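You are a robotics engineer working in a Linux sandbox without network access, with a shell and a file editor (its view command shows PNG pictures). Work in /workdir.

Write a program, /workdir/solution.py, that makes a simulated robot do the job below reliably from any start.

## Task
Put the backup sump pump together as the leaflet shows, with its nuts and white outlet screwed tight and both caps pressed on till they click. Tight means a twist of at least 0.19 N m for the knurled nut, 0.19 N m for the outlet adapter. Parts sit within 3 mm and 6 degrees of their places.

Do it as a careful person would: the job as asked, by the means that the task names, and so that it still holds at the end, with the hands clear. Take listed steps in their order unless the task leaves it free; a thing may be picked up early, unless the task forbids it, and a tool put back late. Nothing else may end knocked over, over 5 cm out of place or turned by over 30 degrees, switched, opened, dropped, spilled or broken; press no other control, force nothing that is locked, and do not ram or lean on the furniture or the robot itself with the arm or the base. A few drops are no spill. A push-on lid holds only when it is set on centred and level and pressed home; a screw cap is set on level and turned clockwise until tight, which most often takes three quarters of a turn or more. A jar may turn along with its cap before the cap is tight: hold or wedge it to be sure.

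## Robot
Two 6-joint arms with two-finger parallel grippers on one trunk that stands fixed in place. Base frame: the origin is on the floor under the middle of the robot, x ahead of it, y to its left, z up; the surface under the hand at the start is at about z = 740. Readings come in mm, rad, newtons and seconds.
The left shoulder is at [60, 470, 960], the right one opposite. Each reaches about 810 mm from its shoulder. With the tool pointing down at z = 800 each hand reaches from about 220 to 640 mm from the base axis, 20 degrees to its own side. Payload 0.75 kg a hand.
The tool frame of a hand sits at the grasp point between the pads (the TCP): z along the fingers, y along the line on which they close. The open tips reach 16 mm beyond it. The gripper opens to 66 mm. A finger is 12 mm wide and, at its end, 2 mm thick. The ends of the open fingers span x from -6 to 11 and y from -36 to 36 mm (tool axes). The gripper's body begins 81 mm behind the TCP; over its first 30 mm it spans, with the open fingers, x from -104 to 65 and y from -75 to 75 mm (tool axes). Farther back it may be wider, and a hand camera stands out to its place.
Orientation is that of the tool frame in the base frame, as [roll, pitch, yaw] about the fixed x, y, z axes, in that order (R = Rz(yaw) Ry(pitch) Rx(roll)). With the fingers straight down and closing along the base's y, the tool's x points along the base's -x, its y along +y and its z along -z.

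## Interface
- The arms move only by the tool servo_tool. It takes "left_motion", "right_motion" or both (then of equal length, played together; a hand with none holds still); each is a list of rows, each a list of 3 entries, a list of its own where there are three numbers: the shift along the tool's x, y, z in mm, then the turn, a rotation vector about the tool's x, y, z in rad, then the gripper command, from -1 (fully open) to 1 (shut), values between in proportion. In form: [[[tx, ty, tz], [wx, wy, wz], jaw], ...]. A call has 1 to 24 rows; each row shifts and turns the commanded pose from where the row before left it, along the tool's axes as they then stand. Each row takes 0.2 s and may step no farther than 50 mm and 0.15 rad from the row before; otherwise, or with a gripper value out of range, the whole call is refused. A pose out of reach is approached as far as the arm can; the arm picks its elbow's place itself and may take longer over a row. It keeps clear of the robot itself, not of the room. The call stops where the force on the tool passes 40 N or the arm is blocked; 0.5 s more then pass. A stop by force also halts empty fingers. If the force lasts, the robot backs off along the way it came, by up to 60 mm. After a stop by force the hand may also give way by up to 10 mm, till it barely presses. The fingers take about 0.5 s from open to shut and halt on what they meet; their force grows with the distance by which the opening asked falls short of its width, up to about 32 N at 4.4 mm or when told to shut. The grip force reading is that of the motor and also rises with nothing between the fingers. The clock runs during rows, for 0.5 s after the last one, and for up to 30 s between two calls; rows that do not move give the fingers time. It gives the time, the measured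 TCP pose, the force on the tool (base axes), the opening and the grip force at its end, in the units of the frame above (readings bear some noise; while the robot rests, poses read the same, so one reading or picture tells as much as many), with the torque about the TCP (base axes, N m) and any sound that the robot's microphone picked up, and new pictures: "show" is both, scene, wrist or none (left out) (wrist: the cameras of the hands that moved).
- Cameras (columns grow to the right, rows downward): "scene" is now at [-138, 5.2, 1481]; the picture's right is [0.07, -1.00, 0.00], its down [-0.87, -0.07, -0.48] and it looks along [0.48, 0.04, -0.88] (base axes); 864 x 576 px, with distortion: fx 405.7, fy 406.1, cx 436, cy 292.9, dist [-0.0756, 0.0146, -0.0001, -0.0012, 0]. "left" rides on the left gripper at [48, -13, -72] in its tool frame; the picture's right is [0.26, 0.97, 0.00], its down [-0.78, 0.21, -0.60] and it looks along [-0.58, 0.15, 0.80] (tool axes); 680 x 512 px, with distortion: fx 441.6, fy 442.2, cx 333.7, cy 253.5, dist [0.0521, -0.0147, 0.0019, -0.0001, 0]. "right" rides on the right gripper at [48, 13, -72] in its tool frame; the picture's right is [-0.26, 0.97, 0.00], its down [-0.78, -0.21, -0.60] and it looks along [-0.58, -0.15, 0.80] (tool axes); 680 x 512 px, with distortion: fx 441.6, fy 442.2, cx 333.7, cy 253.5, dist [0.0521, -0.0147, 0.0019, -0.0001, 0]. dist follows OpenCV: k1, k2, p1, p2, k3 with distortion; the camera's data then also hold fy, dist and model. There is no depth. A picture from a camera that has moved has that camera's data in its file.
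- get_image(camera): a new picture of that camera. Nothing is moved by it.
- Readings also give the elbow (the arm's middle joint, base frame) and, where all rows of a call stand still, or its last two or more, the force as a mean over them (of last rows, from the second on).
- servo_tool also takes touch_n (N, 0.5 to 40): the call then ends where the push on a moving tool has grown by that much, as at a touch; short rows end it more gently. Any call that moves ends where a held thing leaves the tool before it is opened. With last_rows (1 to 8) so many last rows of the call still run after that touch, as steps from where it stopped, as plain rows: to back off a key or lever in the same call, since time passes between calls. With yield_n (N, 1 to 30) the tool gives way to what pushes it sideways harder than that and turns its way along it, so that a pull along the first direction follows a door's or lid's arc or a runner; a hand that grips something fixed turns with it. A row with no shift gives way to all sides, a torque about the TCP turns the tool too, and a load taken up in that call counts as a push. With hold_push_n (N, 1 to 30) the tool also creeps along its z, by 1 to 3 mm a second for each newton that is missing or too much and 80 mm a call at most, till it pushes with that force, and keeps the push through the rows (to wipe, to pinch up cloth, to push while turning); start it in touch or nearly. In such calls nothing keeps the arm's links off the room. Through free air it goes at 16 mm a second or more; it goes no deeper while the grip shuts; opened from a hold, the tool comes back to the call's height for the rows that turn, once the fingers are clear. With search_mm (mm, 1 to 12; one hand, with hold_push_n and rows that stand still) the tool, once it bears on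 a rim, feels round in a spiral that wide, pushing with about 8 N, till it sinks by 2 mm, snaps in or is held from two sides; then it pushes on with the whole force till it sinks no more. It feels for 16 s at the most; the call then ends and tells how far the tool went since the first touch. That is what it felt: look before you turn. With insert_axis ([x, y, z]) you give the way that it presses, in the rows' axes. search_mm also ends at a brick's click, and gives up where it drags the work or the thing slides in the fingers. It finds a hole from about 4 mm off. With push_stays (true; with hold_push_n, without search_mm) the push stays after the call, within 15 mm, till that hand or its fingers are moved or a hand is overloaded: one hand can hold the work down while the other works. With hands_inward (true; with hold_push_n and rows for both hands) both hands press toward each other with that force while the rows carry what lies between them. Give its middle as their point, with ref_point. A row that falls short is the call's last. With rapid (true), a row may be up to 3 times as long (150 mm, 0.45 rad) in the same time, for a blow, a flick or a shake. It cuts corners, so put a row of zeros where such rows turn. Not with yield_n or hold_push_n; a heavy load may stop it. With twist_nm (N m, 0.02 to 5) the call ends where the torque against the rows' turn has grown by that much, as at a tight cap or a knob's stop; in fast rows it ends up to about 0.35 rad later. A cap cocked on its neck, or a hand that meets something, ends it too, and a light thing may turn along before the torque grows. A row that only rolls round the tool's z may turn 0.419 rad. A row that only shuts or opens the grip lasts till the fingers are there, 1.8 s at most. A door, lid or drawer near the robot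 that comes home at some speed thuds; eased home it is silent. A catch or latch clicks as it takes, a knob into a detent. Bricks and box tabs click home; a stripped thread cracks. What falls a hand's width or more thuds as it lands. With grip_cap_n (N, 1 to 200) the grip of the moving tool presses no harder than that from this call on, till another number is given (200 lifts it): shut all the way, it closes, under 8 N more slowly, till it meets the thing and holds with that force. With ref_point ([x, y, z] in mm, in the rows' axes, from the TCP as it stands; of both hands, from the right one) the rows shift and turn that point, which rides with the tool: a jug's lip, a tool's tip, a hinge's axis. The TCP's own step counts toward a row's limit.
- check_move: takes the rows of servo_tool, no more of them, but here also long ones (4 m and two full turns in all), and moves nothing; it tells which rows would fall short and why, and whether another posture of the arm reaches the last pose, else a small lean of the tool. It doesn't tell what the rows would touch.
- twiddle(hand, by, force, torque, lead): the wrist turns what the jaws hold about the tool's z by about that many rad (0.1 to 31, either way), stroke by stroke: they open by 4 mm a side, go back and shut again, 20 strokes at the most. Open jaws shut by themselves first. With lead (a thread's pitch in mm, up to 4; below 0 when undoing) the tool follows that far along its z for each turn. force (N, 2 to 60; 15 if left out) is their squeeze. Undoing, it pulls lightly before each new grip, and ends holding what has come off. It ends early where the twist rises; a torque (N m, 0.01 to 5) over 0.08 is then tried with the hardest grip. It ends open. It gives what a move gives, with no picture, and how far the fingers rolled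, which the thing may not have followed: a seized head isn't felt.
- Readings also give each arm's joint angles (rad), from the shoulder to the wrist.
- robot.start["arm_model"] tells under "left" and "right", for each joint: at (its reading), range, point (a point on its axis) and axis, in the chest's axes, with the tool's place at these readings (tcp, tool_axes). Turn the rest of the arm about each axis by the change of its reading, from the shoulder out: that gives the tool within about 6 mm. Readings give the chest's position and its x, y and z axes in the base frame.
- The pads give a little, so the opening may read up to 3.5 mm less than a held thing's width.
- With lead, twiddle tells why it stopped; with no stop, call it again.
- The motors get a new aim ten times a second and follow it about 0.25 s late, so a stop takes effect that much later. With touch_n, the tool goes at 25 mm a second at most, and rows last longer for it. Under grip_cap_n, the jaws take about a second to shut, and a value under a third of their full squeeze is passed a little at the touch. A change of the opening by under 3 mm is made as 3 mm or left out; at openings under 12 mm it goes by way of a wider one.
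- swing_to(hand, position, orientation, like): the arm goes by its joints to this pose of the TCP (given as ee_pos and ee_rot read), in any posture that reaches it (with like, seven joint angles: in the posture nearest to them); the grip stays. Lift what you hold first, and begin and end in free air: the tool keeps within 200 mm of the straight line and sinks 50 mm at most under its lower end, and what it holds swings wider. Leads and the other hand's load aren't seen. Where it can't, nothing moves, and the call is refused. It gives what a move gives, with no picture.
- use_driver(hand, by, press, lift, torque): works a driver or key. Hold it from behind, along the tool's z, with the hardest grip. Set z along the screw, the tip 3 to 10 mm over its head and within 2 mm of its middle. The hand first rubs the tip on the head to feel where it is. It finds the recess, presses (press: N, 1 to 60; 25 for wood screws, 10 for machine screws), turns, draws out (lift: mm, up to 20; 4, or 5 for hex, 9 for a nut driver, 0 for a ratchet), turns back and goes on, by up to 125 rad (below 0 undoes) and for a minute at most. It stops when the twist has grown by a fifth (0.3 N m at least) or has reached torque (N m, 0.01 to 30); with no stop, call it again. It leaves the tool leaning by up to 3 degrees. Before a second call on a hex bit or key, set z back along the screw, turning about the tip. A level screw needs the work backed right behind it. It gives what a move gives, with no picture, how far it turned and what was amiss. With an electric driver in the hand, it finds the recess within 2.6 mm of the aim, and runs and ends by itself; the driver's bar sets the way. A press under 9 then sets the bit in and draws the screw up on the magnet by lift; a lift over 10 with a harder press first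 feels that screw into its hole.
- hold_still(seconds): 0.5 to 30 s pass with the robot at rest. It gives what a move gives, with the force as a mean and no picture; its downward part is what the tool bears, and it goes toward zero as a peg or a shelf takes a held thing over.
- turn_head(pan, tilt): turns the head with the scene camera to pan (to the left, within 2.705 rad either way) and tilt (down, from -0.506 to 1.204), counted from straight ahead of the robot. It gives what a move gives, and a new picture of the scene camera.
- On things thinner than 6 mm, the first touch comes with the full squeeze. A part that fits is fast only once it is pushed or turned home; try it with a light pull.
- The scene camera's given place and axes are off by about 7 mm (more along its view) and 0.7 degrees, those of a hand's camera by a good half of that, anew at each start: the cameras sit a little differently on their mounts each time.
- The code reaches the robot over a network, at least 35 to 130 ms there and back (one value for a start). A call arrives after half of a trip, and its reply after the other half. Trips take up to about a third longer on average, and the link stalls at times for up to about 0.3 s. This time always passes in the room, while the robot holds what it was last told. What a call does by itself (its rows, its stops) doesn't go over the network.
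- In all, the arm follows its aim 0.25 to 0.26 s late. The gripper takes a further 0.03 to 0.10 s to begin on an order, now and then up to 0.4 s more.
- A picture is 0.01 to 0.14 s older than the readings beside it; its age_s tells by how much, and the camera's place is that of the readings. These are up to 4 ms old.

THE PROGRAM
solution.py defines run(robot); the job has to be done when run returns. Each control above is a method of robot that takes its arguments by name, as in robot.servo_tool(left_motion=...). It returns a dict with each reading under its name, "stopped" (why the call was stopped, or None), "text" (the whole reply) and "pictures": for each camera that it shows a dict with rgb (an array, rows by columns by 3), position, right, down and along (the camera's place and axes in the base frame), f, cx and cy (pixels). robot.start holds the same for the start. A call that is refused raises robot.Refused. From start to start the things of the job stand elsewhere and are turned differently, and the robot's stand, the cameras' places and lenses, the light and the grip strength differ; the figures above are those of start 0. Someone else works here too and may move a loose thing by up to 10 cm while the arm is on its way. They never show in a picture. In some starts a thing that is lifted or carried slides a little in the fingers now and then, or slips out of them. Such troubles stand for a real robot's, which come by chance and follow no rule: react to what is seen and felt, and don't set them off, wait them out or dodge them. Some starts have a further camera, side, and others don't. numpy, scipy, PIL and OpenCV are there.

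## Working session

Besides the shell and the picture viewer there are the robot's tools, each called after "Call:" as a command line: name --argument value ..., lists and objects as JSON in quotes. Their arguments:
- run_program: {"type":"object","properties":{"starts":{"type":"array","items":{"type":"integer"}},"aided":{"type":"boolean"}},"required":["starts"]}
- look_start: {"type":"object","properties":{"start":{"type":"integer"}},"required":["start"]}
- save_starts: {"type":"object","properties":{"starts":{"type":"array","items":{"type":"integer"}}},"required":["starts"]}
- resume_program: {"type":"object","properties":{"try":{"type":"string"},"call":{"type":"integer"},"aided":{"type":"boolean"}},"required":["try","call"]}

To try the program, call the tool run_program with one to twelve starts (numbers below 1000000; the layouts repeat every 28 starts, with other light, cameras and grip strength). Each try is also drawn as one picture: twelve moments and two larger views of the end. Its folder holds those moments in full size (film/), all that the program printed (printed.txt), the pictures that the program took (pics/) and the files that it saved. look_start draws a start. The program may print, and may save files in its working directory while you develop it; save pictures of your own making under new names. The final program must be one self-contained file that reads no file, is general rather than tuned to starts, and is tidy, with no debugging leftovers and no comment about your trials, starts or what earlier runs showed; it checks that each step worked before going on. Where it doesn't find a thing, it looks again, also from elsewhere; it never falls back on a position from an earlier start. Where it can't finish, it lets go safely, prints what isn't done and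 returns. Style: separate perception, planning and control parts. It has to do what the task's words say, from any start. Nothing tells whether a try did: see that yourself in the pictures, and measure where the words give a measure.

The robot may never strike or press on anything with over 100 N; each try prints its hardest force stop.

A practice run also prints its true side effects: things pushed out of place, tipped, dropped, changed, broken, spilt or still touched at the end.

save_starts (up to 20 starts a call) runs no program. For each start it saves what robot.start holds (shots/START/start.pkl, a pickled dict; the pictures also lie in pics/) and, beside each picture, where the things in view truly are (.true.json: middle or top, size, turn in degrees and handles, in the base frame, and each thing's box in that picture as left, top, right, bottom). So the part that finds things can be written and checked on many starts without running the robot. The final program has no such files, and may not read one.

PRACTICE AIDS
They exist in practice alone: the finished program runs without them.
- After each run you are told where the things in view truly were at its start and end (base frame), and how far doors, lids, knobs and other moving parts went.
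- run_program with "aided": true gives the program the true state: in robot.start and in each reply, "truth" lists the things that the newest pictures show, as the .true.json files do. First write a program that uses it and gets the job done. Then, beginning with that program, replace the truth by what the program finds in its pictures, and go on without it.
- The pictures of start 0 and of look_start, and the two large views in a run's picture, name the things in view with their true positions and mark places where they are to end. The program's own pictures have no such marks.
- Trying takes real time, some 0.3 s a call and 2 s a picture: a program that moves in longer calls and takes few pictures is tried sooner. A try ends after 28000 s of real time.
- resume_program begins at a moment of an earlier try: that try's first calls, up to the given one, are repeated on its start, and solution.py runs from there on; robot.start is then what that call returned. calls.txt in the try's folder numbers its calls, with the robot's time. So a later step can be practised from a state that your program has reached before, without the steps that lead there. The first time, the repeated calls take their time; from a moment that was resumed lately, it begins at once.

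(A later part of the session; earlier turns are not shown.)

```bash
cd /workdir/dev; cat src/40_world.py src/45_bench.py
```

```text
# ======================================================================================
# Perception: one estimate of the arms' errors and of where all things are
# ======================================================================================

class ArmModel:
    """How an arm's true pose differs from its readings."""
    OFFSETS, SAG, BASE, WOBBLE, MOUNT = (slice(6 * i, 6 * i + 6) for i in range(5))
    SPREADS = np.r_[np.radians([1.5, 1.5, 2, 3, 2.5, 2]), np.radians([0, 0.08, 0.12, 0.5, 0.5, 0]),
                    [3.0] * 3, [0.008] * 3, [0.8] * 3, [0.004] * 3, [0.25] * 3, [0.002] * 3]

    def __init__(self, hand, slot):
        self.hand, self.slot = hand, slot
        self.errors = np.zeros(len(self.SPREADS))
        self.mount = nominal_mount(hand)
        self.joints, self.width = None, OPEN
        self.bench_tone, self.window = None, None

    def base(self):
        return shift(SHOULDER[self.hand]) @ from_twist(self.errors[self.BASE])

    def bend(self, joints):
        return self.errors[self.OFFSETS] + self.errors[self.SAG] * gravity_torques(joints)

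    def frames(self, joints):
        frames = [self.base() @ frame for frame in link_frames(joints + self.bend(joints))]
        return frames[:6] + [frames[6] @ from_twist(self.errors[self.WOBBLE])]

    def tool(self, joints=None):
        return self.frames(self.joints if joints is None else joints)[6]

    def camera_on_tool(self):
        return self.mount @ from_twist(self.errors[self.MOUNT])

    def camera(self):
        return self.tool() @ self.camera_on_tool()

    def readings_for(self, tool):
        """Joint readings at which the tool truly has this pose, and how far the elbow is then bent."""
        true = joints_for(inverse(self.base()) @ tool @ inverse(from_twist(self.errors[self.WOBBLE])))
        joints = true - self.bend(true - self.errors[self.OFFSETS])
        return joints, np.minimum(true[..., 2], joints[..., 2]) - ELBOW_STRAIGHT

    def locate(self, size):
        """The tool's pose, and its twist in the base frame for each of the estimate's errors."""
        frames = self.frames(self.joints)
        axes = np.array([adjoint(frame)[:, 3 + axis] for frame, axis in zip(frames, JOINT_AXES)]).T
        jacobian = np.zeros((6, size))
        jacobian[:, self.slot] = np.hstack([axes, axes * gravity_torques(self.joints), adjoint(self.base()),
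                                            adjoint(frames[6]), np.zeros((6, 6))])
        return frames[6], jacobian

    def correct(self, change):
        self.errors += change[self.slot]


class Thing:
    """A part or a piece of furniture. Its pose is given in the frame of what carries it, if anything does."""

    def __init__(self, name, slot):
        self.name, self.shape, self.slot = name, SHAPES[name], slot
        self.carrier, self.local = None, None
        self.misses = 0

    @property
    def known(self):
        return self.local is not None and (self.carrier is None or self.in_hand or self.carrier.known)

    @property
    def pose(self):
        if self.carrier is None:
            return self.local
        return (self.carrier.tool() if self.in_hand else self.carrier.pose) @ self.local

    @property
    def in_hand(self):
        return isinstance(self.carrier, ArmModel)

    @property
    def place(self):
        return self.pose[:3, 3]

    @property
    def loose(self):
        return self.carrier is None and self.name not in ('housing', 'rack')

    def with_carriers(self):
        return [self] + (self.carrier.with_carriers() if isinstance(self.carrier, Thing) else [])

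    def locate(self, size):
        base, jacobian = self.carrier.locate(size) if self.carrier else (np.eye(4), np.zeros((6, size)))
        jacobian[:, self.slot] += adjoint(base @ self.local)
        return base @ self.local, jacobian

    def correct(self, change):
        if self.local is not None:
            self.local = self.local @ from_twist(change[self.slot])


def spread_of(across, up, tilt, yaw):
    """Covariance of a pose whose errors are given along and about the level and the upright axes."""
    return np.diag(np.square([across, across, up, tilt, tilt, yaw]))


def turned(covariance, pose):
    """A covariance given in the axes that hold a pose, in the pose's own axes."""
    axes = np.kron(np.eye(2), pose[:3, :3])
    return axes.T @ covariance @ axes


class World:
    """A Kalman filter over the arms' errors and the things' poses, fed by the edges in the pictures."""

    def __init__(self, names):
        count = len(ArmModel.SPREADS)
        self.arms = {hand: ArmModel(hand, slice(i * count, (i + 1) * count)) for i, hand in enumerate(SIDE)}
        self.things = [Thing(name, slice(2 * count + 6 * i, 2 * count + 6 * i + 6)) for i, name in enumerate(names)]
        self.covariance = np.diag(np.r_[ArmModel.SPREADS, ArmModel.SPREADS, np.ones(6 * len(names))] ** 2)
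        self.size = len(self.covariance)

    def __getitem__(self, name):
        return next(thing for thing in self.things if thing.name == name)

    def known(self, but=()):
        return [thing for thing in self.things if thing.known and thing not in but]

    def put(self, thing, pose, covariance, carrier=None):
        """Start a thing's estimate anew at a pose in the base frame, with a covariance in the base frame's axes."""
        base = np.eye(4) if carrier is None else carrier.locate(self.size)[0]
        thing.carrier, thing.local, thing.misses = carrier, inverse(base) @ pose, 0
        self.covariance[thing.slot], self.covariance[:, thing.slot] = 0, 0
        self.loosen(thing, covariance)

    def loosen(self, thing, covariance):
        self.covariance[thing.slot, thing.slot] += turned(covariance, thing.pose)

    def let_slide(self, thing, size=1.0):
        """Allow for a held thing's sliding and swivelling between the pads."""
        motion = adjoint(inverse(thing.local) @ lift(FINGERTIP - 6)) * (0.3, 0.08, 0.3, 0.003, 0.01, 0.003) * size
        self.covariance[thing.slot, thing.slot] += motion @ motion.T

    def spin(self, thing, rotation):
        """Take a thing as turned in its own frame."""
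        axes = np.eye(self.size)
        axes[thing.slot, thing.slot] = adjoint(inverse(rotation))
        thing.local, self.covariance = thing.local @ rotation, axes @ self.covariance @ axes.T

    def lose(self, thing):
        thing.carrier = thing.local = None

    def moved(self, hand, joints, width):
        """Take new readings. The part of the error that no model explains changes with the distance gone."""
        arm = self.arms[hand]
        gone = 0 if arm.joints is None else norm((joints - arm.joints) * (1, 1, 1, 0.7, 0.7, 0.4))
        arm.joints, arm.width = joints, width
        if gone > 0.003:
            keep = 0.96 * np.exp(-gone / 0.7)
            index = np.arange(self.size)[arm.slot][arm.WOBBLE]
            arm.errors[arm.WOBBLE] *= keep
            self.covariance[index] *= keep
            self.covariance[:, index] *= keep
            self.covariance[index, index] += (1 - keep ** 2) * arm.SPREADS[arm.WOBBLE] ** 2

    def seen_from(self, hand, thing):
        """A thing's pose in a camera's frame, and that pose's twist for each of the estimate's errors."""
        arm = self.arms[hand]
        tool, motion = arm.locate(self.size)
        camera = tool @ arm.camera_on_tool()
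        motion[:, arm.slot][:, arm.MOUNT] = adjoint(camera)
        pose, jacobian = thing.locate(self.size)
        return inverse(camera) @ pose, adjoint(inverse(pose)) @ (jacobian - motion)

    def scene(self, hand, but=()):
        to_camera = inverse(self.arms[hand].camera())
        return [(thing.shape, to_camera @ thing.pose) for thing in self.known(but)]

    def absorb(self, hand, thing, fit):
        total = np.zeros(self.size)
        for _ in range(3):
            pose, jacobian = self.seen_from(hand, thing)
            link = self.covariance @ jacobian.T
            gain = link @ np.linalg.inv(np.eye(6) + fit.information @ jacobian @ link)
            change = gain @ (fit.information @ (to_twist(inverse(pose) @ fit.pose) + jacobian @ total) + fit.pull) - total
            total += change
            for member in [*self.arms.values(), *self.things]:
                member.correct(change)
        self.covariance -= gain @ fit.information @ link.T
        self.covariance = (self.covariance + self.covariance.T) / 2

    def develop(self, hand, picture):
        """Mask the hands in a picture and take the bench top's colour from it."""
        arm, other = self.arms[hand], self.arms[OTHER[hand]]
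        picture.hide_fingers(arm.camera_on_tool(), arm.width)
        if norm(other.tool()[:3, 3] - arm.tool()[:3, 3]) < 250:
            spheres = hand_spheres(other.hand, other.width)
            picture.hide_balls(carry(inverse(arm.camera()) @ other.tool(), spheres[:, :3]), spheres[:, 3])
        pixels = picture.grid(8).reshape(-1, 2)
        rays, tone = picture.rays(pixels), picture.at(picture.tone, pixels)
        x, y, _ = self.on_plane(hand, rays, TABLE).T
        bare = picture.at(picture.free, pixels) & (cast_scene(self.scene(hand), rays)[1] < 0)
        bare &= (x > 240) & (x < 850) & (y > -460) & (y < 680) & (tone[:, 1] - tone[:, 2] > 0.15) & (tone[:, 0] > 3.9)
        if arm.bench_tone is not None:
            bare &= norm((tone - arm.bench_tone)[:, 1:]) < 0.12
        if bare.mean() > 0.04:
            tone = tone[bare][::3]
            support = (norm((tone[:, None] - tone[::4]) * (0.2, 1, 1)) < 0.05).sum(1)
            arm.bench_tone = np.median(tone[norm((tone - tone[support.argmax()]) * (0.2, 1, 1)) < 0.07], 0)
        picture.bench = np.median(tone, 0) if arm.bench_tone is None else arm.bench_tone
        return picture

    def on_plane(self, hand, rays, height):
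        camera = self.arms[hand].camera()
        rays = rays @ camera[:3, :3].T
        return camera[:3, 3] + rays * (height - camera[2, 3]) / np.minimum(rays[:, 2:], -1e-3)

    def shown_area(self, hand, picture, thing):
        """Roughly how many pixels of a thing the picture should show."""
        hull = carry(inverse(self.arms[hand].camera()) @ thing.pose, thing.shape.hull)
        pixels = picture.project(hull)
        shown = (hull[:, 2] > 20) & picture.at(picture.free, pixels)
        return cv2.contourArea(cv2.convexHull(pixels[shown].astype(np.float32))) * shown.mean() if shown.any() else 0.0

    def measure(self, hand, picture, thing, reach=None):
        """Fit a thing to a picture, searching as far as it may be off; None if too little of it shows."""
        pose, jacobian = self.seen_from(hand, thing)
        prior = jacobian @ self.covariance @ jacobian.T + spread_of(0.05, 0.05, 1e-3, 1e-3)
        others, match = self.scene(hand, [thing]), match_edges if thing.name in PLAIN else match_colours
        doubt = reach / 3.5 if reach else twist_for_offset(picture, thing.shape, pose, prior, np.zeros(2))[1]
        cover = match(picture, thing.shape, pose, others, min(3.5 * doubt, 90) if doubt > 1.5 else 0)
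        if cover.area < max(60, doubt ** 2):
            return None
        start = twist_for_offset(picture, thing.shape, pose, prior, cover.offset)[0]
        fit = fit_edges(picture, thing.shape, pose, prior, others, start, 3 + 1.5 * doubt)
        return fit and (fit, match(picture, thing.shape, fit.pose, others))

    def track(self, hand, picture, thing, least=0.52):
        """Refine the estimate by a thing in a picture. True if it is there, False if not, None if it can't be told."""
        measured = self.measure(hand, picture, thing)
        if measured is None:
            return None
        fit, cover = measured
        note('       ', thing.name, 'q%.2f c%.2f s%.0f n%d sh%.2f' % (fit.quality, cover.score, fit.surprise, fit.count, cover.share))
        if fit.quality < least or fit.quality + 0.5 * min(cover.score, 0.7) < 0.87 or fit.surprise > 30:
            return False if cover.share > 0.6 and fit.count > 15 else None
        self.absorb(hand, thing, fit)
        return True

    def state(self):
        return (self.covariance.copy(), [arm.errors.copy() for arm in self.arms.values()],
                [thing.local for thing in self.things])

    def restore(self, state):
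        self.covariance = state[0].copy()
        for arm, errors in zip(self.arms.values(), state[1]):
            arm.errors = errors.copy()
        for thing, local in zip(self.things, state[2]):
            thing.local = local

    def regain(self, hand, picture, thing):
        """Look farther round for a thing that may have been pushed or may have slid."""
        before, loose = self.state(), thing.carrier is not None or thing.name == 'ring'
        for size in (3.0, 9.0):
            if thing.in_hand:
                self.let_slide(thing, 2.5 * size)
            else:
                self.loosen(thing, spread_of(size, size * loose, 0.025 * size * loose, 0.015 * size))
            if self.track(hand, picture, thing, 0.66):
                thing.misses = 0
                return True
            self.restore(before)
        return False

    def observe(self, hand, picture, wanted=None, most=7):
        """Refine the estimate by the wanted things and the largest others in a picture. Returns those that were seen.

        If many then disagree, the thing that was fitted first may have misled, and is tried last instead.
        """
        areas = {thing: self.shown_area(hand, picture, thing) * (0.1 if thing.name in PLAIN else 1) for thing in self.known()}
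        order = sorted((thing for thing in areas if areas[thing] > 5), key=areas.get, reverse=True)
        order = [thing for rank, thing in enumerate(order) if wanted is None or rank < most or thing in wanted]
        before, tries = self.state(), []
        for _ in range(3):
            self.restore(before)
            verdicts = {thing: self.track(hand, picture, thing) for thing in order}
            seen, missed = ([thing for thing in order if verdicts[thing] is value] for value in (True, False))
            tries.append((len(seen) - len(missed), self.state(), seen, missed))
            if not seen or len(missed) < max(2, len(seen) / 2):
                break
            order.append(order.pop(order.index(seen[0])))
        _, state, seen, missed = max(tries, key=lambda attempt: attempt[0])
        self.restore(state)
        seen = {carrier for thing in seen for carrier in thing.with_carriers()}
        for thing in seen.union(missed):
            thing.misses = 0 if thing in seen else thing.misses + 1
        return seen


# ======================================================================================
# Perception: finding things and the free bench top
# ======================================================================================

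# The material by which a part is found, and two circles (radius, height) between which it shows.
BADGES = {
    'housing': ('dark', (68, 8), (68, 44)), 'impeller': ('yellow', (33, 3), (20, 7)), 'ring': ('red', (49, 2), (49, 5)),
    'motor': ('green', (50, 5), (24, 55)), 'nut': ('steel', (10, 17), (6, 17)), 'poppet': ('blue', (9, 10), (3, 34)),
    'adapter': ('white', (22, 6), (19, 44)), 'riser': ('grey', (13, 8), (13, 72)), 'rod': ('brass', (1, 25), (1, 128)),
    'bumper': ('dark', (8, 3), (8, 13)), 'float': ('orange', (19, 8), (19, 44)), 'cap': ('dark', (20, 4), (19, 18)),
    'stop': ('red', (7, 3), (7, 17)),
}


def circle(radius, height, count=8):
    return radius * heading(np.arange(count) * 2 * np.pi / count) + (0, 0, height)


def unexplained(world, hand, picture):
    """Map of the pixels that show neither the fingers nor a known thing."""
    taken = np.zeros(picture.free.shape, np.uint8)
    for shape, pose in world.scene(hand):
        picture.mark(taken, carry(pose, shape.hull), 2)
    return picture.free & (taken == 0)


def likely_places(world, hand, picture, thing, level):
    """Places at this level where the picture has the colour of an upright part, with bench top round it."""
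    material, low, high = BADGES[thing.name]
    outer, hollow = thing.shape.solids[0, 3], thing.name == 'ring'
    body, around = np.vstack([circle(*ring) for ring in np.linspace(low, high, 3)]), circle(1.15 * outer + 7, 0, 12)
    colour = picture.likeness(MATERIALS.index(material)) * unexplained(world, hand, picture)
    pixels = picture.grid(3 if outer < 15 else 5).reshape(-1, 2)
    pixels = pixels[picture.at(cv2.blur(colour, (161, 161) if hollow else (13, 13)), pixels) > (0.02 if hollow else 0.2)]
    places = world.on_plane(hand, picture.rays(pixels), level + body[:, 2].mean()) - (0, 0, body[:, 2].mean())
    places = places[norm(places - world.arms[hand].camera()[:3, 3]) < 750]

    def mean(layer, points):
        return picture.at(layer, picture.project(carry(inverse(world.arms[hand].camera()), places[:, None] + points))).mean(1)

    score = mean(colour, body) * (1 - mean(colour, around)) * np.minimum(1, mean(picture.likeness(0), around) / 0.35)
    best = []
    while len(best) < 3 and len(score) and score.max() > 0.4:
        best.append(places[score.argmax()])
        score = score * (norm(places - best[-1]) > outer + 15)
    return best


def likely_yaws(picture, shape, pose):
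    """Turns about its axis that bring a shape's side bodies onto their colours, best first."""
    sides = [face for face in shape.faces if norm(face[:2]) > 30 and face[2] == face[4] and face[5] > face[3]]
    points = np.vstack([circle(0.7 * r, (z0 + z1) / 2) + (x, y, 0) for x, y, r, z0, _, z1, _ in sides])
    weights = np.repeat([face[2] for face in sides], 8)
    yaws = np.radians(np.arange(0, 360, 2.0))
    score = picture.at(picture.likeness(shape.materials[0]), picture.project(carry(pose @ turn(Z, yaws), points))) @ weights
    score = ndimage.gaussian_filter1d(score, 1.5, mode='wrap')
    peaks = np.flatnonzero(score == ndimage.maximum_filter1d(score, 41, mode='wrap'))
    return yaws[peaks[np.argsort(-score[peaks])][:2]]


def turn_motor_by_pins(world, hand, picture, motor):
    """Of the three turns that fit the motor's lugs, adopt the one that has its pins where the picture shows them."""
    poses = inverse(world.arms[hand].camera()) @ motor.pose @ turn(Z, np.radians([0, 120, 240]))
    pixels = picture.project(carry(poses, np.vstack([circle(1.5, 72) + (x, y, 0) for x, y in PINS])))
    brass = 1 - picture.at(picture.likeness(MATERIALS.index('dark')), pixels).mean(1)
    if picture.at(picture.free, pixels).all() and brass.max() > max(0.6, brass[0] + 0.2):
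        world.spin(motor, turn(Z, np.radians(120 * brass.argmax())))


def adopt(world, hand, picture, thing, poses, covariance, reach):
    """Try a thing at each of these poses and keep the one that the picture bears out best, if any."""
    trials = []
    for pose in poses:
        for _ in range(3):
            world.put(thing, pose, covariance)
            fit, cover = world.measure(hand, picture, thing, reach) or (None, None)
            if not fit or cover.score < 0.5 or cover.on_bench < 0.3 or fit.quality < 0.35:
                break
            note('      ?', thing.name, pose[:3, 3], 'q%.2f c%.2f s%.0f n%d sh%.2f b%.2f' % (fit.quality, cover.score, fit.surprise, fit.count, cover.share, cover.on_bench))
            if fit.quality > 0.7 and fit.surprise < 25 and cover.share > (0.55 if fit.count > 150 else 0.8):
                trials.append((fit.quality + cover.score, pose, fit))
                break
            found = world.arms[hand].camera() @ fit.pose
            pose = shift((*found[:2, 3], pose[2, 3])) @ turn(Z, bearing(found[:3, 0]))
    if not trials:
        world.lose(thing)
        return False
    _, pose, fit = max(trials, key=lambda trial: trial[0])
    world.put(thing, pose, covariance)
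    world.absorb(hand, thing, fit)
    return True


def find_standing(world, hand, picture, thing):
    """Look for a part that stands on the bench; the ring may lie on its rest or half off it."""
    level, up, tilt = {'ring': (TABLE + 9, 5.0, 0.15), 'rod': (TABLE + 4, 1.0, 0.015)}.get(thing.name, (TABLE, 0.3, 0.003))
    camera = world.arms[hand].camera()
    for place in likely_places(world, hand, picture, thing, level):
        poses, reach = [shift(place)], 4 + 0.1 * thing.shape.radius * picture.lens[0, 0] / norm(place - camera[:3, 3])
        if not thing.shape.round:
            poses = shift(place) @ turn(Z, likely_yaws(picture, thing.shape, inverse(camera) @ shift(place)))
        if adopt(world, hand, picture, thing, poses, spread_of(80, up, tilt, 0.01 if thing.shape.round else 0.3), reach):
            return True
    return False


def find_rack(world, hand, picture):
    """Look round the rod for the rack that it stands in. The shaft, which is hard to see, stands at the other end."""
    rack, shaft, foot = world['rack'], world['shaft'], np.r_[world['rod'].place[:2], TABLE]
    poses = shift(foot) @ turn(Z, np.radians(np.arange(0, 360, 2.0))) @ shift((-IN_RACK['rod'][0], 0, 0))
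    top = np.array([(x, y, 22) for x in range(-40, 81, 10) for y in (-15, 15)], float)
    brightness = [picture.at(picture.tone[..., 0], picture.project(carry(inverse(world.arms[hand].camera()) @ poses, points)))
                  for points in (top, top * (1, 1.7, 1))]
    score = np.clip(brightness[0] - brightness[1], 0, 0.3).mean(1) + 0.2 * np.exp(-((brightness[0] - picture.bench[0] - 0.3) / 0.15) ** 2).mean(1)
    if adopt(world, hand, picture, rack, poses[[score.argmax()]], spread_of(10, 0.3, 0.003, 0.1), 6) and not shaft.known:
        world.put(shaft, rack.pose @ shift(IN_RACK['shaft']), spread_of(0.6, 0.6, 0.015, 0.01), rack)


def find_missing(world, hand, picture, least=0.0):
    """Look for the things of at least this radius that have no known place, large ones first. Returns those found."""
    missing, failed = [thing for thing in world.things if thing.local is None and thing.shape.radius > least], {'rack', 'shaft'}
    for thing in sorted(missing, key=lambda thing: -thing.shape.radius):
        if thing.name not in failed and not find_standing(world, hand, picture, thing):
            failed.add(thing.name)
    if world['rod'].known and not world['rack'].known:
        find_rack(world, hand, picture)
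    return [thing for thing in missing if thing.known]


def well_shown(picture, placed):
    """Whether a small part at each of these points of the camera's frame would show whole and large enough."""
    if 'inner' not in picture.maps:
        picture.maps['inner'] = cv2.erode(picture.free.astype(np.uint8), np.ones((41, 41))) > 0
    return (placed[..., 2] > 100) & (norm(placed) < 520) & picture.at(picture.maps['inner'], picture.project(placed))


class Bench:
    """A map of the bench top from above. Whatever lies behind or beside the top that was seen is taken as a wall."""
    CELL, LOW, HIGH = 6.0, np.array([150.0, -780.0]), np.array([930.0, 840.0])

    def __init__(self):
        cells = np.stack(np.meshgrid(*map(np.arange, self.LOW, self.HIGH, [self.CELL] * 2), indexing='ij'), -1)
        self.points = np.concatenate([cells, np.full(cells.shape[:2] + (1,), TABLE)], -1)
        self.views, self.votes, self.searched, self.margin, self.bare = np.zeros((5, *cells.shape[:2]))
        self.rest = None
        self.room = np.full(cells.shape[:2], 1e3)

    def add(self, world, hand, picture):
        placed = carry(inverse(world.arms[hand].camera()), self.points)
        pixels = picture.project(placed)
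        shown = (placed[..., 2] > 50) & (norm(placed) < 800) & picture.at(unexplained(world, hand, picture), pixels)
        tone = picture.at(picture.tone, pixels) - picture.bench
        self.views += shown
        self.votes += shown & (norm(tone[..., 1:]) < 0.06) & (np.abs(tone[..., 0] + 0.15) < 0.65)
        self.searched += well_shown(picture, placed)

    def update(self, world):
        top = ndimage.binary_opening(self.votes > 0.4 * self.views)
        if self.rest is None and world['ring'].known:
            self.rest = world['ring'].place
        self.bare = ndimage.distance_transform_edt(ndimage.binary_closing(top)) * self.CELL
        if self.rest is not None:
            self.bare = np.minimum(self.bare, norm(self.points - self.rest) - 85)
        for thing in world.known():
            top |= norm(self.points - thing.place) < thing.shape.radius + 35
        top = ndimage.binary_closing(top, iterations=4)
        regions = ndimage.label(top)[0]
        top = ndimage.binary_fill_holes(regions == np.bincount(regions[top], minlength=1).argmax())
        open_ahead = np.maximum.accumulate(top[::-1])[::-1] & (np.maximum.accumulate(top, 0) <= top)
        walls = ndimage.binary_opening(~top & ~open_ahead, iterations=2)
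        self.top, self.tall = top, walls  # dev
        self.margin = ndimage.distance_transform_edt(top) * self.CELL
        self.room = (ndimage.distance_transform_edt(~walls) - ndimage.distance_transform_edt(walls)) * self.CELL

    def at(self, layer, points):
        index = np.clip(np.rint((points[..., :2] - self.LOW) / self.CELL), 0, np.array(layer.shape) - 1).astype(int)
        return layer[index[..., 0], index[..., 1]]

    def interest(self, near=None):
        """How much each cell is worth a look: on or just past the known top, seldom seen, and near a lost thing's place."""
        beyond = ndimage.distance_transform_edt((self.margin == 0)) * self.CELL
        worth = np.where(self.margin > 0, 1, (self.views == 0) * (beyond < 120)) * 0.3 ** self.searched
        return worth if near is None else worth * (0.02 + np.exp(-(norm(self.points - near) / 130) ** 4))
```

```bash
cd /workdir/dev; cat src/60_control.py src/70_skills.py
```

```text
# ======================================================================================
# Control: the arms
# ======================================================================================

class Drive:
    """Aims an arm's soft joints past their sag and their friction, and learns both as it goes."""
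    STIFFNESS = np.array([43, 265, 227, 10.4, 37, 10.4])
    SAG, SAG_PER_TORQUE = np.radians([(0, -0.48, -0.1, 0, 0.14, 0), (0, 0.12, 0, 0.9, 0.5, 0)])
    SLACK, SLACK_PER_TORQUE = np.radians([(0.11, 0, 0.39, 0.15, 0.19, 0.13), (0, 0.1, 0, 0, 0, 0)])

    def __init__(self):
        self.aim, self.adrift, self.opening, self.load = None, True, OPEN, 0.0
        self.way, self.learnt = np.ones(6), np.zeros((2, 6))

    def lag(self, joints, way):
        """How far the joints rest from their aim after they have moved this way."""
        torques, burden = gravity_torques(joints), load_torques(joints, self.load)
        slack = self.SLACK + self.SLACK_PER_TORQUE * np.abs(torques + burden)
        return self.SAG + self.SAG_PER_TORQUE * torques + burden / self.STIFFNESS - way * slack + np.where(way > 0, *self.learnt)

    def at_ease(self, joints):
        """The aim at which the joints stay where they are and push on nothing."""
        return joints - (self.lag(joints, 1) + self.lag(joints, -1)) / 2

    def aims_for(self, start, path):
        ways, turning_point = [], start
        for joints in path:
            moves = np.abs(joints - turning_point) > np.radians(0.07)
            self.way = np.where(moves, np.sign(joints - turning_point), self.way)
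            turning_point = np.where(moves, joints, turning_point)
            ways.append(self.way)
        return path - self.lag(path, np.array(ways))

    def bias_for(self, joints, force):
        """How far past their rest the joints are to be aimed for the fingertips to push with a force."""
        return force @ tip_motion(joints)[:3] / 1000 / self.STIFFNESS

    def learn(self, before, joints):
        surprise = np.clip(joints - self.aim - self.lag(joints, self.way), -0.02, 0.02)
        slid = (joints - before) * self.way > np.radians(0.1)
        surprise *= np.where(slid | (surprise * self.way < 0), 0.7, 0)
        self.learnt += surprise * np.where([self.way > 0, self.way < 0], 1, 0.6)

    def row(self, step=np.zeros(6)):
        return [step[:3].tolist(), step[3:].tolist(), float(np.clip(1 - 2 * self.opening / OPEN, -1, 1))]

    def rows_to(self, aims, pace):
        """Rows of the servo tool through these aims, with more put in where a step would be too long."""
        rows = []
        for aim in aims:
            for count in itertools.count(1):
                poses = link_frames(np.linspace(self.aim, aim, count + 1))[6]
                steps = np.array([to_twist(step) for step in inverse(poses[:-1]) @ poses[1:]])
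                if norm(steps[:, :3]).max() < (10 if self.load else 49 * pace) and norm(steps[:, 3:]).max() < 0.147 * pace:
                    break
            rows += map(self.row, steps)
            self.aim = aim
        return rows


class Rig:
    """The robot. Every reply goes into the world's estimate."""

    def __init__(self, robot, world):
        self.robot, self.world = robot, world
        self.drives = {hand: Drive() for hand in SIDE}
        self.stop, self.clicks = '', 0
        self.read(robot.start)

    def read(self, reply):
        self.reply = reply
        self.clicks += bool(re.search('heard:.*(snap|click)', reply['text']))
        hear(reply)  # dev
        for hand in SIDE:
            tool = shift(np.array(reply[hand + '_ee_pos']) - SHOULDER[hand])
            tool[:3, :3] = Rotation.from_euler('xyz', reply[hand + '_ee_rot']).as_matrix()
            self.world.moved(hand, joints_for(tool), reply[hand + '_gripper_width'])

    def anchor(self, hand):
        """Make the robot's aim a known one, where the arm now is."""
        drive, joints = self.drives[hand], self.world.arms[hand].joints
        drive.aim, drive.adrift = drive.at_ease(joints), False
        tool = shift(SHOULDER[hand]) @ link_frames(drive.aim)[6]
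        try:
            self.read(self.robot.swing_to(hand=hand, position=tool[:3, 3].tolist(), like=list(self.reply[hand + '_joint angles']),
                                          orientation=Rotation.from_matrix(tool[:3, :3]).as_euler('xyz').tolist()))
            note('  anchor', self.reply['stopped'], np.degrees(self.world.arms[hand].joints - joints), 'F', self.reply[hand + '_ft_force'], 'M', self.reply[hand + '_moment'])
        except self.robot.Refused as refusal:
            note('REFUSED', refusal)
            drive.aim = joints

    def play(self, hand, aims=(), opening=None, still=0, show=False, **options):
        """Set the fingers to an opening, if one is given, and send the hand through the aims. False if it was stopped."""
        drive, rows = self.drives[hand], []
        if opening is not None:
            drive.opening = opening
            rows.append(drive.row())
        rows += drive.rows_to(aims, 3 if options.get('rapid') else 1) + [drive.row()] * still
        for first in range(0, len(rows), 24):
            shown = {'show': 'wrist'} if show and first + 24 >= len(rows) else {}
            self.read(self.robot.servo_tool(**{hand + '_motion': rows[first:first + 24]}, **shown, **options))
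            self.stop = self.reply['stopped'] or ''
            if self.stop or 'short' in self.reply['text'] or 'out of reach' in self.reply['text']:
                self.last = self.reply  # dev
                note('  stop', self.stop[:110] or self.reply['text'].split('\n')[-3:], 'F', self.reply[hand + '_ft_force'], 'M', self.reply[hand + '_moment'])
                self.anchor(hand)
                drive.adrift = True
                return False
        return True

    def follow(self, hand, path, free=True, **options):
        """Lead the joints along a path of readings. Only a free move tells about the sag and the friction."""
        drive, arm = self.drives[hand], self.world.arms[hand]
        before = arm.joints if len(path) < 4 else path[-4]
        record = dict(hand=hand, start=arm.joints, aim0=drive.aim, way0=drive.way, path=path, learnt=drive.learnt.copy(), load=drive.load, free=free, still=options.get('still', 0), rapid=options.get('rapid'))  # dev
        done = self.play(hand, drive.aims_for(arm.joints, path), **options)
        drive_log(dict(record, done=done, aim=drive.aim, way=drive.way, end=arm.joints, reply={k: v for k, v in self.reply.items() if k.startswith(hand) or k == 'clock'}))  # dev
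        if done and free:
            drive.learn(before, arm.joints)
        return done

    def glide(self, hand, tool, step=12.0, **options):
        """Move the tool straight to a pose, or as near as it reaches, by this many mm a row."""
        arm = self.world.arms[hand]
        return self.follow(hand, arm.readings_for(between(arm.tool(), within_reach(arm, tool), step))[0], **options)

    def ease(self, hand, **options):
        """Stop pushing."""
        drive = self.drives[hand]
        self.play(hand, np.linspace(drive.aim, drive.at_ease(self.world.arms[hand].joints), 4)[1:], **options)

    def picture(self, hand):
        """The picture of the last reply, or a new one."""
        data = self.reply.get('pictures', {}).pop(hand, None) or self.robot.get_image(camera=hand)['pictures'][hand]
        return Picture(data)


# ======================================================================================
# Control: looking and handling
# ======================================================================================

class Setback(Exception):
    """A step did not go as planned. The place, if one is given, has to be looked at anew."""

    def __init__(self, message, place=None):
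        super().__init__(message)
        self.place = place


class Scout:
    """Moves the hands about and keeps the world's estimate true to their pictures."""

    def __init__(self, robot):
        self.world = World(['housing', 'rack'] + [seat.name for seat in SEATS])
        self.housing, self.arms = self.world['housing'], self.world.arms
        self.rig, self.bench = Rig(robot, self.world), Bench()

    def space(self, *but, other=None):
        return Space(self.world, self.bench, but, other=other)

    def held(self, hand):
        return next((thing for thing in self.world.known() if thing.carrier is self.arms[hand]), None)

    def travel(self, hand, tool, show=False):
        arm, thing = self.arms[hand], self.held(hand)
        if self.rig.drives[hand].adrift:
            self.rig.anchor(hand)
        spheres = hand_spheres(hand, max(arm.width, self.rig.drives[hand].opening))
        if thing:
            spheres = np.vstack([spheres, part_spheres(thing.shape, thing.local)])
        path = plan_path(self.space(other=OTHER[hand]), arm, within_reach(arm, tool), spheres)
        if not self.rig.follow(hand, path, still=2 * show, show=show):
            raise Setback(f'the {hand} arm was stopped on its way', arm.tool()[:3, 3])

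    def rise(self, hand, height, **options):
        return self.rig.glide(hand, lift(height) @ self.arms[hand].tool(), **options)

    def park(self, hand):
        place = np.array([250, 370 * SIDE[hand], 1040])
        if norm(self.arms[hand].tool()[:3, 3] - place) > 40:
            self.travel(hand, shift(place) @ pointing(bearing(place - SHOULDER[hand]), 0))

    def make_way(self, hand):
        self.park(OTHER[hand])

    def settle(self, hand, goal, point, tolerance):
        """Nudge the tool till a point that rides on it is where the goal has it."""
        for _ in range(4):
            miss = spot(self.arms[hand].tool(), point) - spot(goal, point)
            note('  settle', miss)
            if norm(miss * (1, 1, 0.4)) < tolerance:
                break
            self.rig.glide(hand, goal)

    def look(self, hand, *wanted):
        """Refine the estimate by a new picture. Returns the wanted things that it does not bear out."""
        picture = self.world.develop(hand, self.rig.picture(hand))
        mark(self, hand, picture)
        seen = self.world.observe(hand, picture, wanted)
        unseen = [thing for thing in wanted if thing not in seen and not self.world.regain(hand, picture, thing)]
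        snap(self, hand, picture, seen, [thing for thing in wanted if thing not in seen and thing not in unseen])
        return unseen

    def expect(self, hand, *wanted):
        for thing in self.look(hand, *wanted):
            raise Setback(f'the {thing.name} is not seen where it should be', thing.place)

    def study(self, hand, picture, least=0.0):
        """Go over a picture for what has gone from its place and for what is still to be found."""
        world = self.world
        mark(self, hand, picture)
        seen = world.observe(hand, world.develop(hand, picture))
        for thing in world.known():
            if thing.misses >= 2 and thing.carrier is None and not (thing.name == 'rack' and world['rod'].carrier):
                note('lost', thing.name)
                world.lose(thing)
        seen.update(find_missing(world, hand, picture, least))
        if world['motor'] in seen and world['motor'].carrier is None:
            turn_motor_by_pins(world, hand, picture, world['motor'])
        snap(self, hand, picture, seen)

    def survey(self):
        """Learn how the cameras sit and how the arms err, and find the bench top and all the parts."""
        shots = []
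        for hand in SIDE:
            self.rig.anchor(hand)
            self.park(hand)
        for hand, arm in self.arms.items():
            pictures = []
            for (x, y), *way in FIRST_VIEWS:
                self.travel(hand, viewing(hand, np.array([x, y * SIDE[hand], TABLE]), *way), show=True)
                pictures.append(self.rig.picture(hand))
                shots.append((hand, arm.joints, pictures[-1]))
            arm.mount, arm.window = fit_mount(hand, pictures[:4]), pictures[-1]
            self.park(hand)
        for least in (15, 0):
            for hand, joints, picture in shots:
                self.world.moved(hand, joints, OPEN)
                self.study(hand, picture, least)
                if not least:
                    self.bench.add(self.world, hand, picture)
        self.rig.read(self.rig.reply)
        self.bench.update(self.world)
        self.search(least=3)

    def search(self, near=None, least=0):
        """Look from new places, at least that often, till all things are found."""
        last = None
        for count in range(24):
            missing = [thing.name for thing in self.world.things if thing.local is None]
            if not missing and count >= least:
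                return
            interest = self.bench.interest(near)
            views = {hand: best_view(self.space(), hand, arm.window, interest) for hand, arm in self.arms.items()
                     if not self.held(hand)}
            last = hand = max(views, key=lambda hand: views[hand][0] * (1.4 if hand == last else 1))
            note('search', missing, hand, views[hand][0], views[hand][1][:3, 3])
            self.make_way(hand)
            self.rig.drives[hand].opening = OPEN
            self.travel(hand, views[hand][1], show=True)
            picture = self.rig.picture(hand)
            self.study(hand, picture)
            self.bench.add(self.world, hand, picture)
            self.bench.update(self.world)
        raise Setback('not found: ' + ', '.join(missing))


class Handler(Scout):
    """Picks parts up, sets them down, passes them from hand to hand, and drags the housing."""

    def reach_for(self, hand, thing, hold):
        """Bring the open fingers round a part along their own line, looking on the way."""
        above = thing.shape.height - spot(hold, PAD_TIP)[2]
        above = min(above, 28) if thing.name == 'housing' else above
        self.rig.drives[hand].opening = GRIPS[thing.name].opening
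        self.travel(hand, thing.pose @ hold @ lift(-above - 45), show=True)
        for back, step in ((above + 8, 12), (0, 7)):
            self.expect(hand, thing)
            if not back:
                self.settle(hand, thing.pose @ hold @ lift(-above - 8), PAD_TIP, 2.5)
            if not self.rig.glide(hand, thing.pose @ hold @ lift(-back), step, still=1, show=True):
                raise Setback(f'the fingers met something on their way to the {thing.name}', thing.place)
        self.look(hand, thing)
        self.settle(hand, thing.pose @ hold, PAD_TIP, 1.3)

    def pinch(self, hand, thing):
        grip = GRIPS[thing.name]
        self.rig.play(hand, opening=0)
        note('  shut', thing.name, self.arms[hand].width, self.rig.reply[hand + '_finger_force'])
        if not grip.fits(self.arms[hand].width):
            self.rig.play(hand, opening=grip.opening)
            raise Setback(f'the fingers did not get the {thing.name}', thing.place)

    def take(self, hand, thing, hold):
        """Shut the fingers on a part, which they centre between them."""
        self.reach_for(hand, thing, hold)
        self.pinch(hand, thing)
        tool = self.arms[hand].tool()
        aside = (inverse(tool) @ thing.pose @ hold)[1, 3]
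        self.world.put(thing, shift(-aside * tool[:3, 1]) @ thing.pose, spread_of(1.0, 1.0, 0.025, 0.025), self.arms[hand])

    def check_hold(self, hand, thing, *others):
        """Look at a held part, which may have slid in the fingers or out of them."""
        if not GRIPS[thing.name].fits(self.arms[hand].width):
            raise Setback(f'the {thing.name} is not in the hand', thing.place)
        self.world.let_slide(thing)
        for unseen in self.look(hand, thing, *others):
            if unseen is thing or unseen.misses:
                raise Setback(f'the {unseen.name} is not seen where it should be', unseen.place)

    def take_weight(self, hand, thing):
        """Let the arm bear a heavy part, after sliding it nearer if the shoulder could not lift it from where it stands."""
        arm, drive, mass = self.arms[hand], self.rig.drives[hand], GRIPS[thing.name].mass
        offset = plan_slide(self.space(), arm, thing)
        goal, drive.load = shift(offset) @ arm.tool(), mass / 2
        for _ in range(4):
            note('  slide', offset, 'torque', shoulder_torque(arm.joints, mass), 'left', goal[:3, 3] - arm.tool()[:3, 3])
            if norm((goal - arm.tool())[:2, 3]) < 12:
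                break
            self.rig.glide(hand, goal, 6, free=False, still=1)
        drive.load = mass

    def pick(self, hand, thing, hold):
        self.make_way(hand)
        self.take(hand, thing, hold)
        if GRIPS[thing.name].mass:
            self.take_weight(hand, thing)
        self.rise(hand, 40, step=10, still=1, show=True)
        self.check_hold(hand, thing)
        note('  in hand', to_twist(thing.local @ hold) * (1, 1, 1, 57, 57, 57))

    def let_go(self, hand, thing, pose, covariance, carrier=None):
        """Open the fingers, take the part as left at a pose, and rise to look at it."""
        above = thing.shape.height - spot(inverse(thing.local), PAD_TIP)[2]
        self.rig.play(hand, opening=GRIPS[thing.name].width + 9)
        self.rig.drives[hand].load = 0.0
        self.world.put(thing, pose, covariance, carrier)
        self.rise(hand, above + 12, still=1, show=True)
        self.expect(hand, thing)

    def set_down(self, hand, thing, site):
        spin = best_spin(self.space(), hand, thing, site, 40)
        if spin is None:
            raise Setback(f'the {thing.name} cannot be set down as it is held')
        self.travel(hand, site @ lift(35) @ spin @ inverse(thing.local), show=True)
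        self.check_hold(hand, thing)
        self.rig.glide(hand, site @ lift(-1.5) @ spin @ inverse(thing.local), 6, free=False)
        pose = shift((*thing.place[:2], TABLE)) @ turn(Z, bearing(thing.pose[:3, 0]))
        self.let_go(hand, thing, pose, spread_of(2.0, 0.3, 0.003, 0.03))

    def shift_part(self, thing, leg):
        self.pick(leg.hand, thing, leg.hold)
        self.set_down(leg.hand, thing, leg.site)

    def hand_over(self, giver, thing, to_go):
        """Pass a part to the other hand in the air."""
        taker = OTHER[giver]
        cost, pose, hold = plan_meeting(self.space(), thing, giver, inverse(thing.local), to_go)
        note('  meeting', cost, pose is not None and (pose[:3, 3], np.degrees(tilt_of(pose)), np.degrees(np.pi - tilt_of(hold))))
        if np.isinf(cost):
            raise Setback(f'the {thing.name} cannot be passed on as it is held')
        self.make_way(giver)
        self.travel(giver, pose @ inverse(thing.local), show=True)
        self.check_hold(giver, thing)
        self.take(taker, thing, hold)
        self.rig.play(giver, opening=GRIPS[thing.name].width + 12)
        self.rig.glide(giver, self.arms[giver].tool() @ lift(-65))
        self.park(giver)
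        self.check_hold(taker, thing)
        note('  in hand', to_twist(thing.local @ hold) * (1, 1, 1, 57, 57, 57))

    def tug(self, hand, direction):
        """Draw the pinched housing a little way, by the wrist and the waist alone: the other joints' friction would stop the call."""
        rig, arm, drive = self.rig, self.arms[hand], self.rig.drives[hand]
        joints, start = arm.joints, spot(arm.tool(), PAD_TIP)
        motion, used, stroke = tip_motion(joints), [0, 3, 4, 5], np.zeros(6)
        demands = np.array([motion[0], motion[1], motion[5], heading(joints[0]) @ motion[3:]])
        stroke[used] = np.linalg.solve(demands[:, used], np.r_[40 * direction[:2], 0, 0])
        force = np.where(stroke == 0, *[drive.bias_for(joints, pull * direction + 9 * UP) for pull in (4, 9)])
        rig.play(hand, [drive.at_ease(joints) + gone * stroke + share * force
                        for gone, share in ((0, 0.4), (0, 0.8), (0.2, 1), (0.4, 1), (0.6, 1), (0.8, 1), (1, 1))], still=1)
        rig.ease(hand)
        gone = (spot(arm.tool(), PAD_TIP) - start) * (1, 1, 0)
        rig.play(hand, opening=GRIPS['housing'].opening, show=True)
        self.world.put(self.housing, shift(gone) @ self.housing.pose, spread_of(5, 0.3, 0.003, 0.08))
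        self.expect(hand, self.housing)
        note('  tug', hand, np.degrees(bearing(direction)), 'gone', gone, 'now', self.housing.place, np.degrees(bearing(self.housing.pose[:3, 0])))

    def draw_near(self):
        """Drag the housing to where the hands can work on it, moving aside the parts that are in its way."""
        at_wall, hold, stuck = None, None, []
        for _ in range(30):
            tugs, blockers = plan_drag(self.world, self.bench, stuck)
            note('drag plan', [(hand[0], int(np.degrees(bearing(direction)))) for hand, direction, _ in tugs], [thing.name for thing in blockers])
            hand, direction, _ = tugs[0] if tugs and not blockers else (None,) * 3
            last, hold = hold, hand and plan_tug(self.space(), hand, direction, hold if hand == at_wall else None)
            if at_wall and (hand != at_wall or hold is None or norm(spot(hold, PAD_TIP) - spot(last, PAD_TIP)) > 25
                            or hold[:3, 1] @ last[:3, 1] < 0.9):
                self.rise(at_wall, 45)
                at_wall = None
            if blockers:
                leg = plan_clearing(self.world, self.bench, blockers[0], tugs)
                if np.isinf(leg.cost):
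                    stuck.append(blockers[0])
                else:
                    self.shift_part(blockers[0], leg)
                continue
            if hold is None:
                return
            if at_wall:
                self.rig.glide(hand, self.housing.pose @ hold, 7, still=1)
            else:
                self.make_way(hand)
                self.reach_for(hand, self.housing, hold)
            at_wall = hand
            self.pinch(hand, self.housing)
            self.tug(hand, direction)
        raise Setback('the housing does not come within reach')
```

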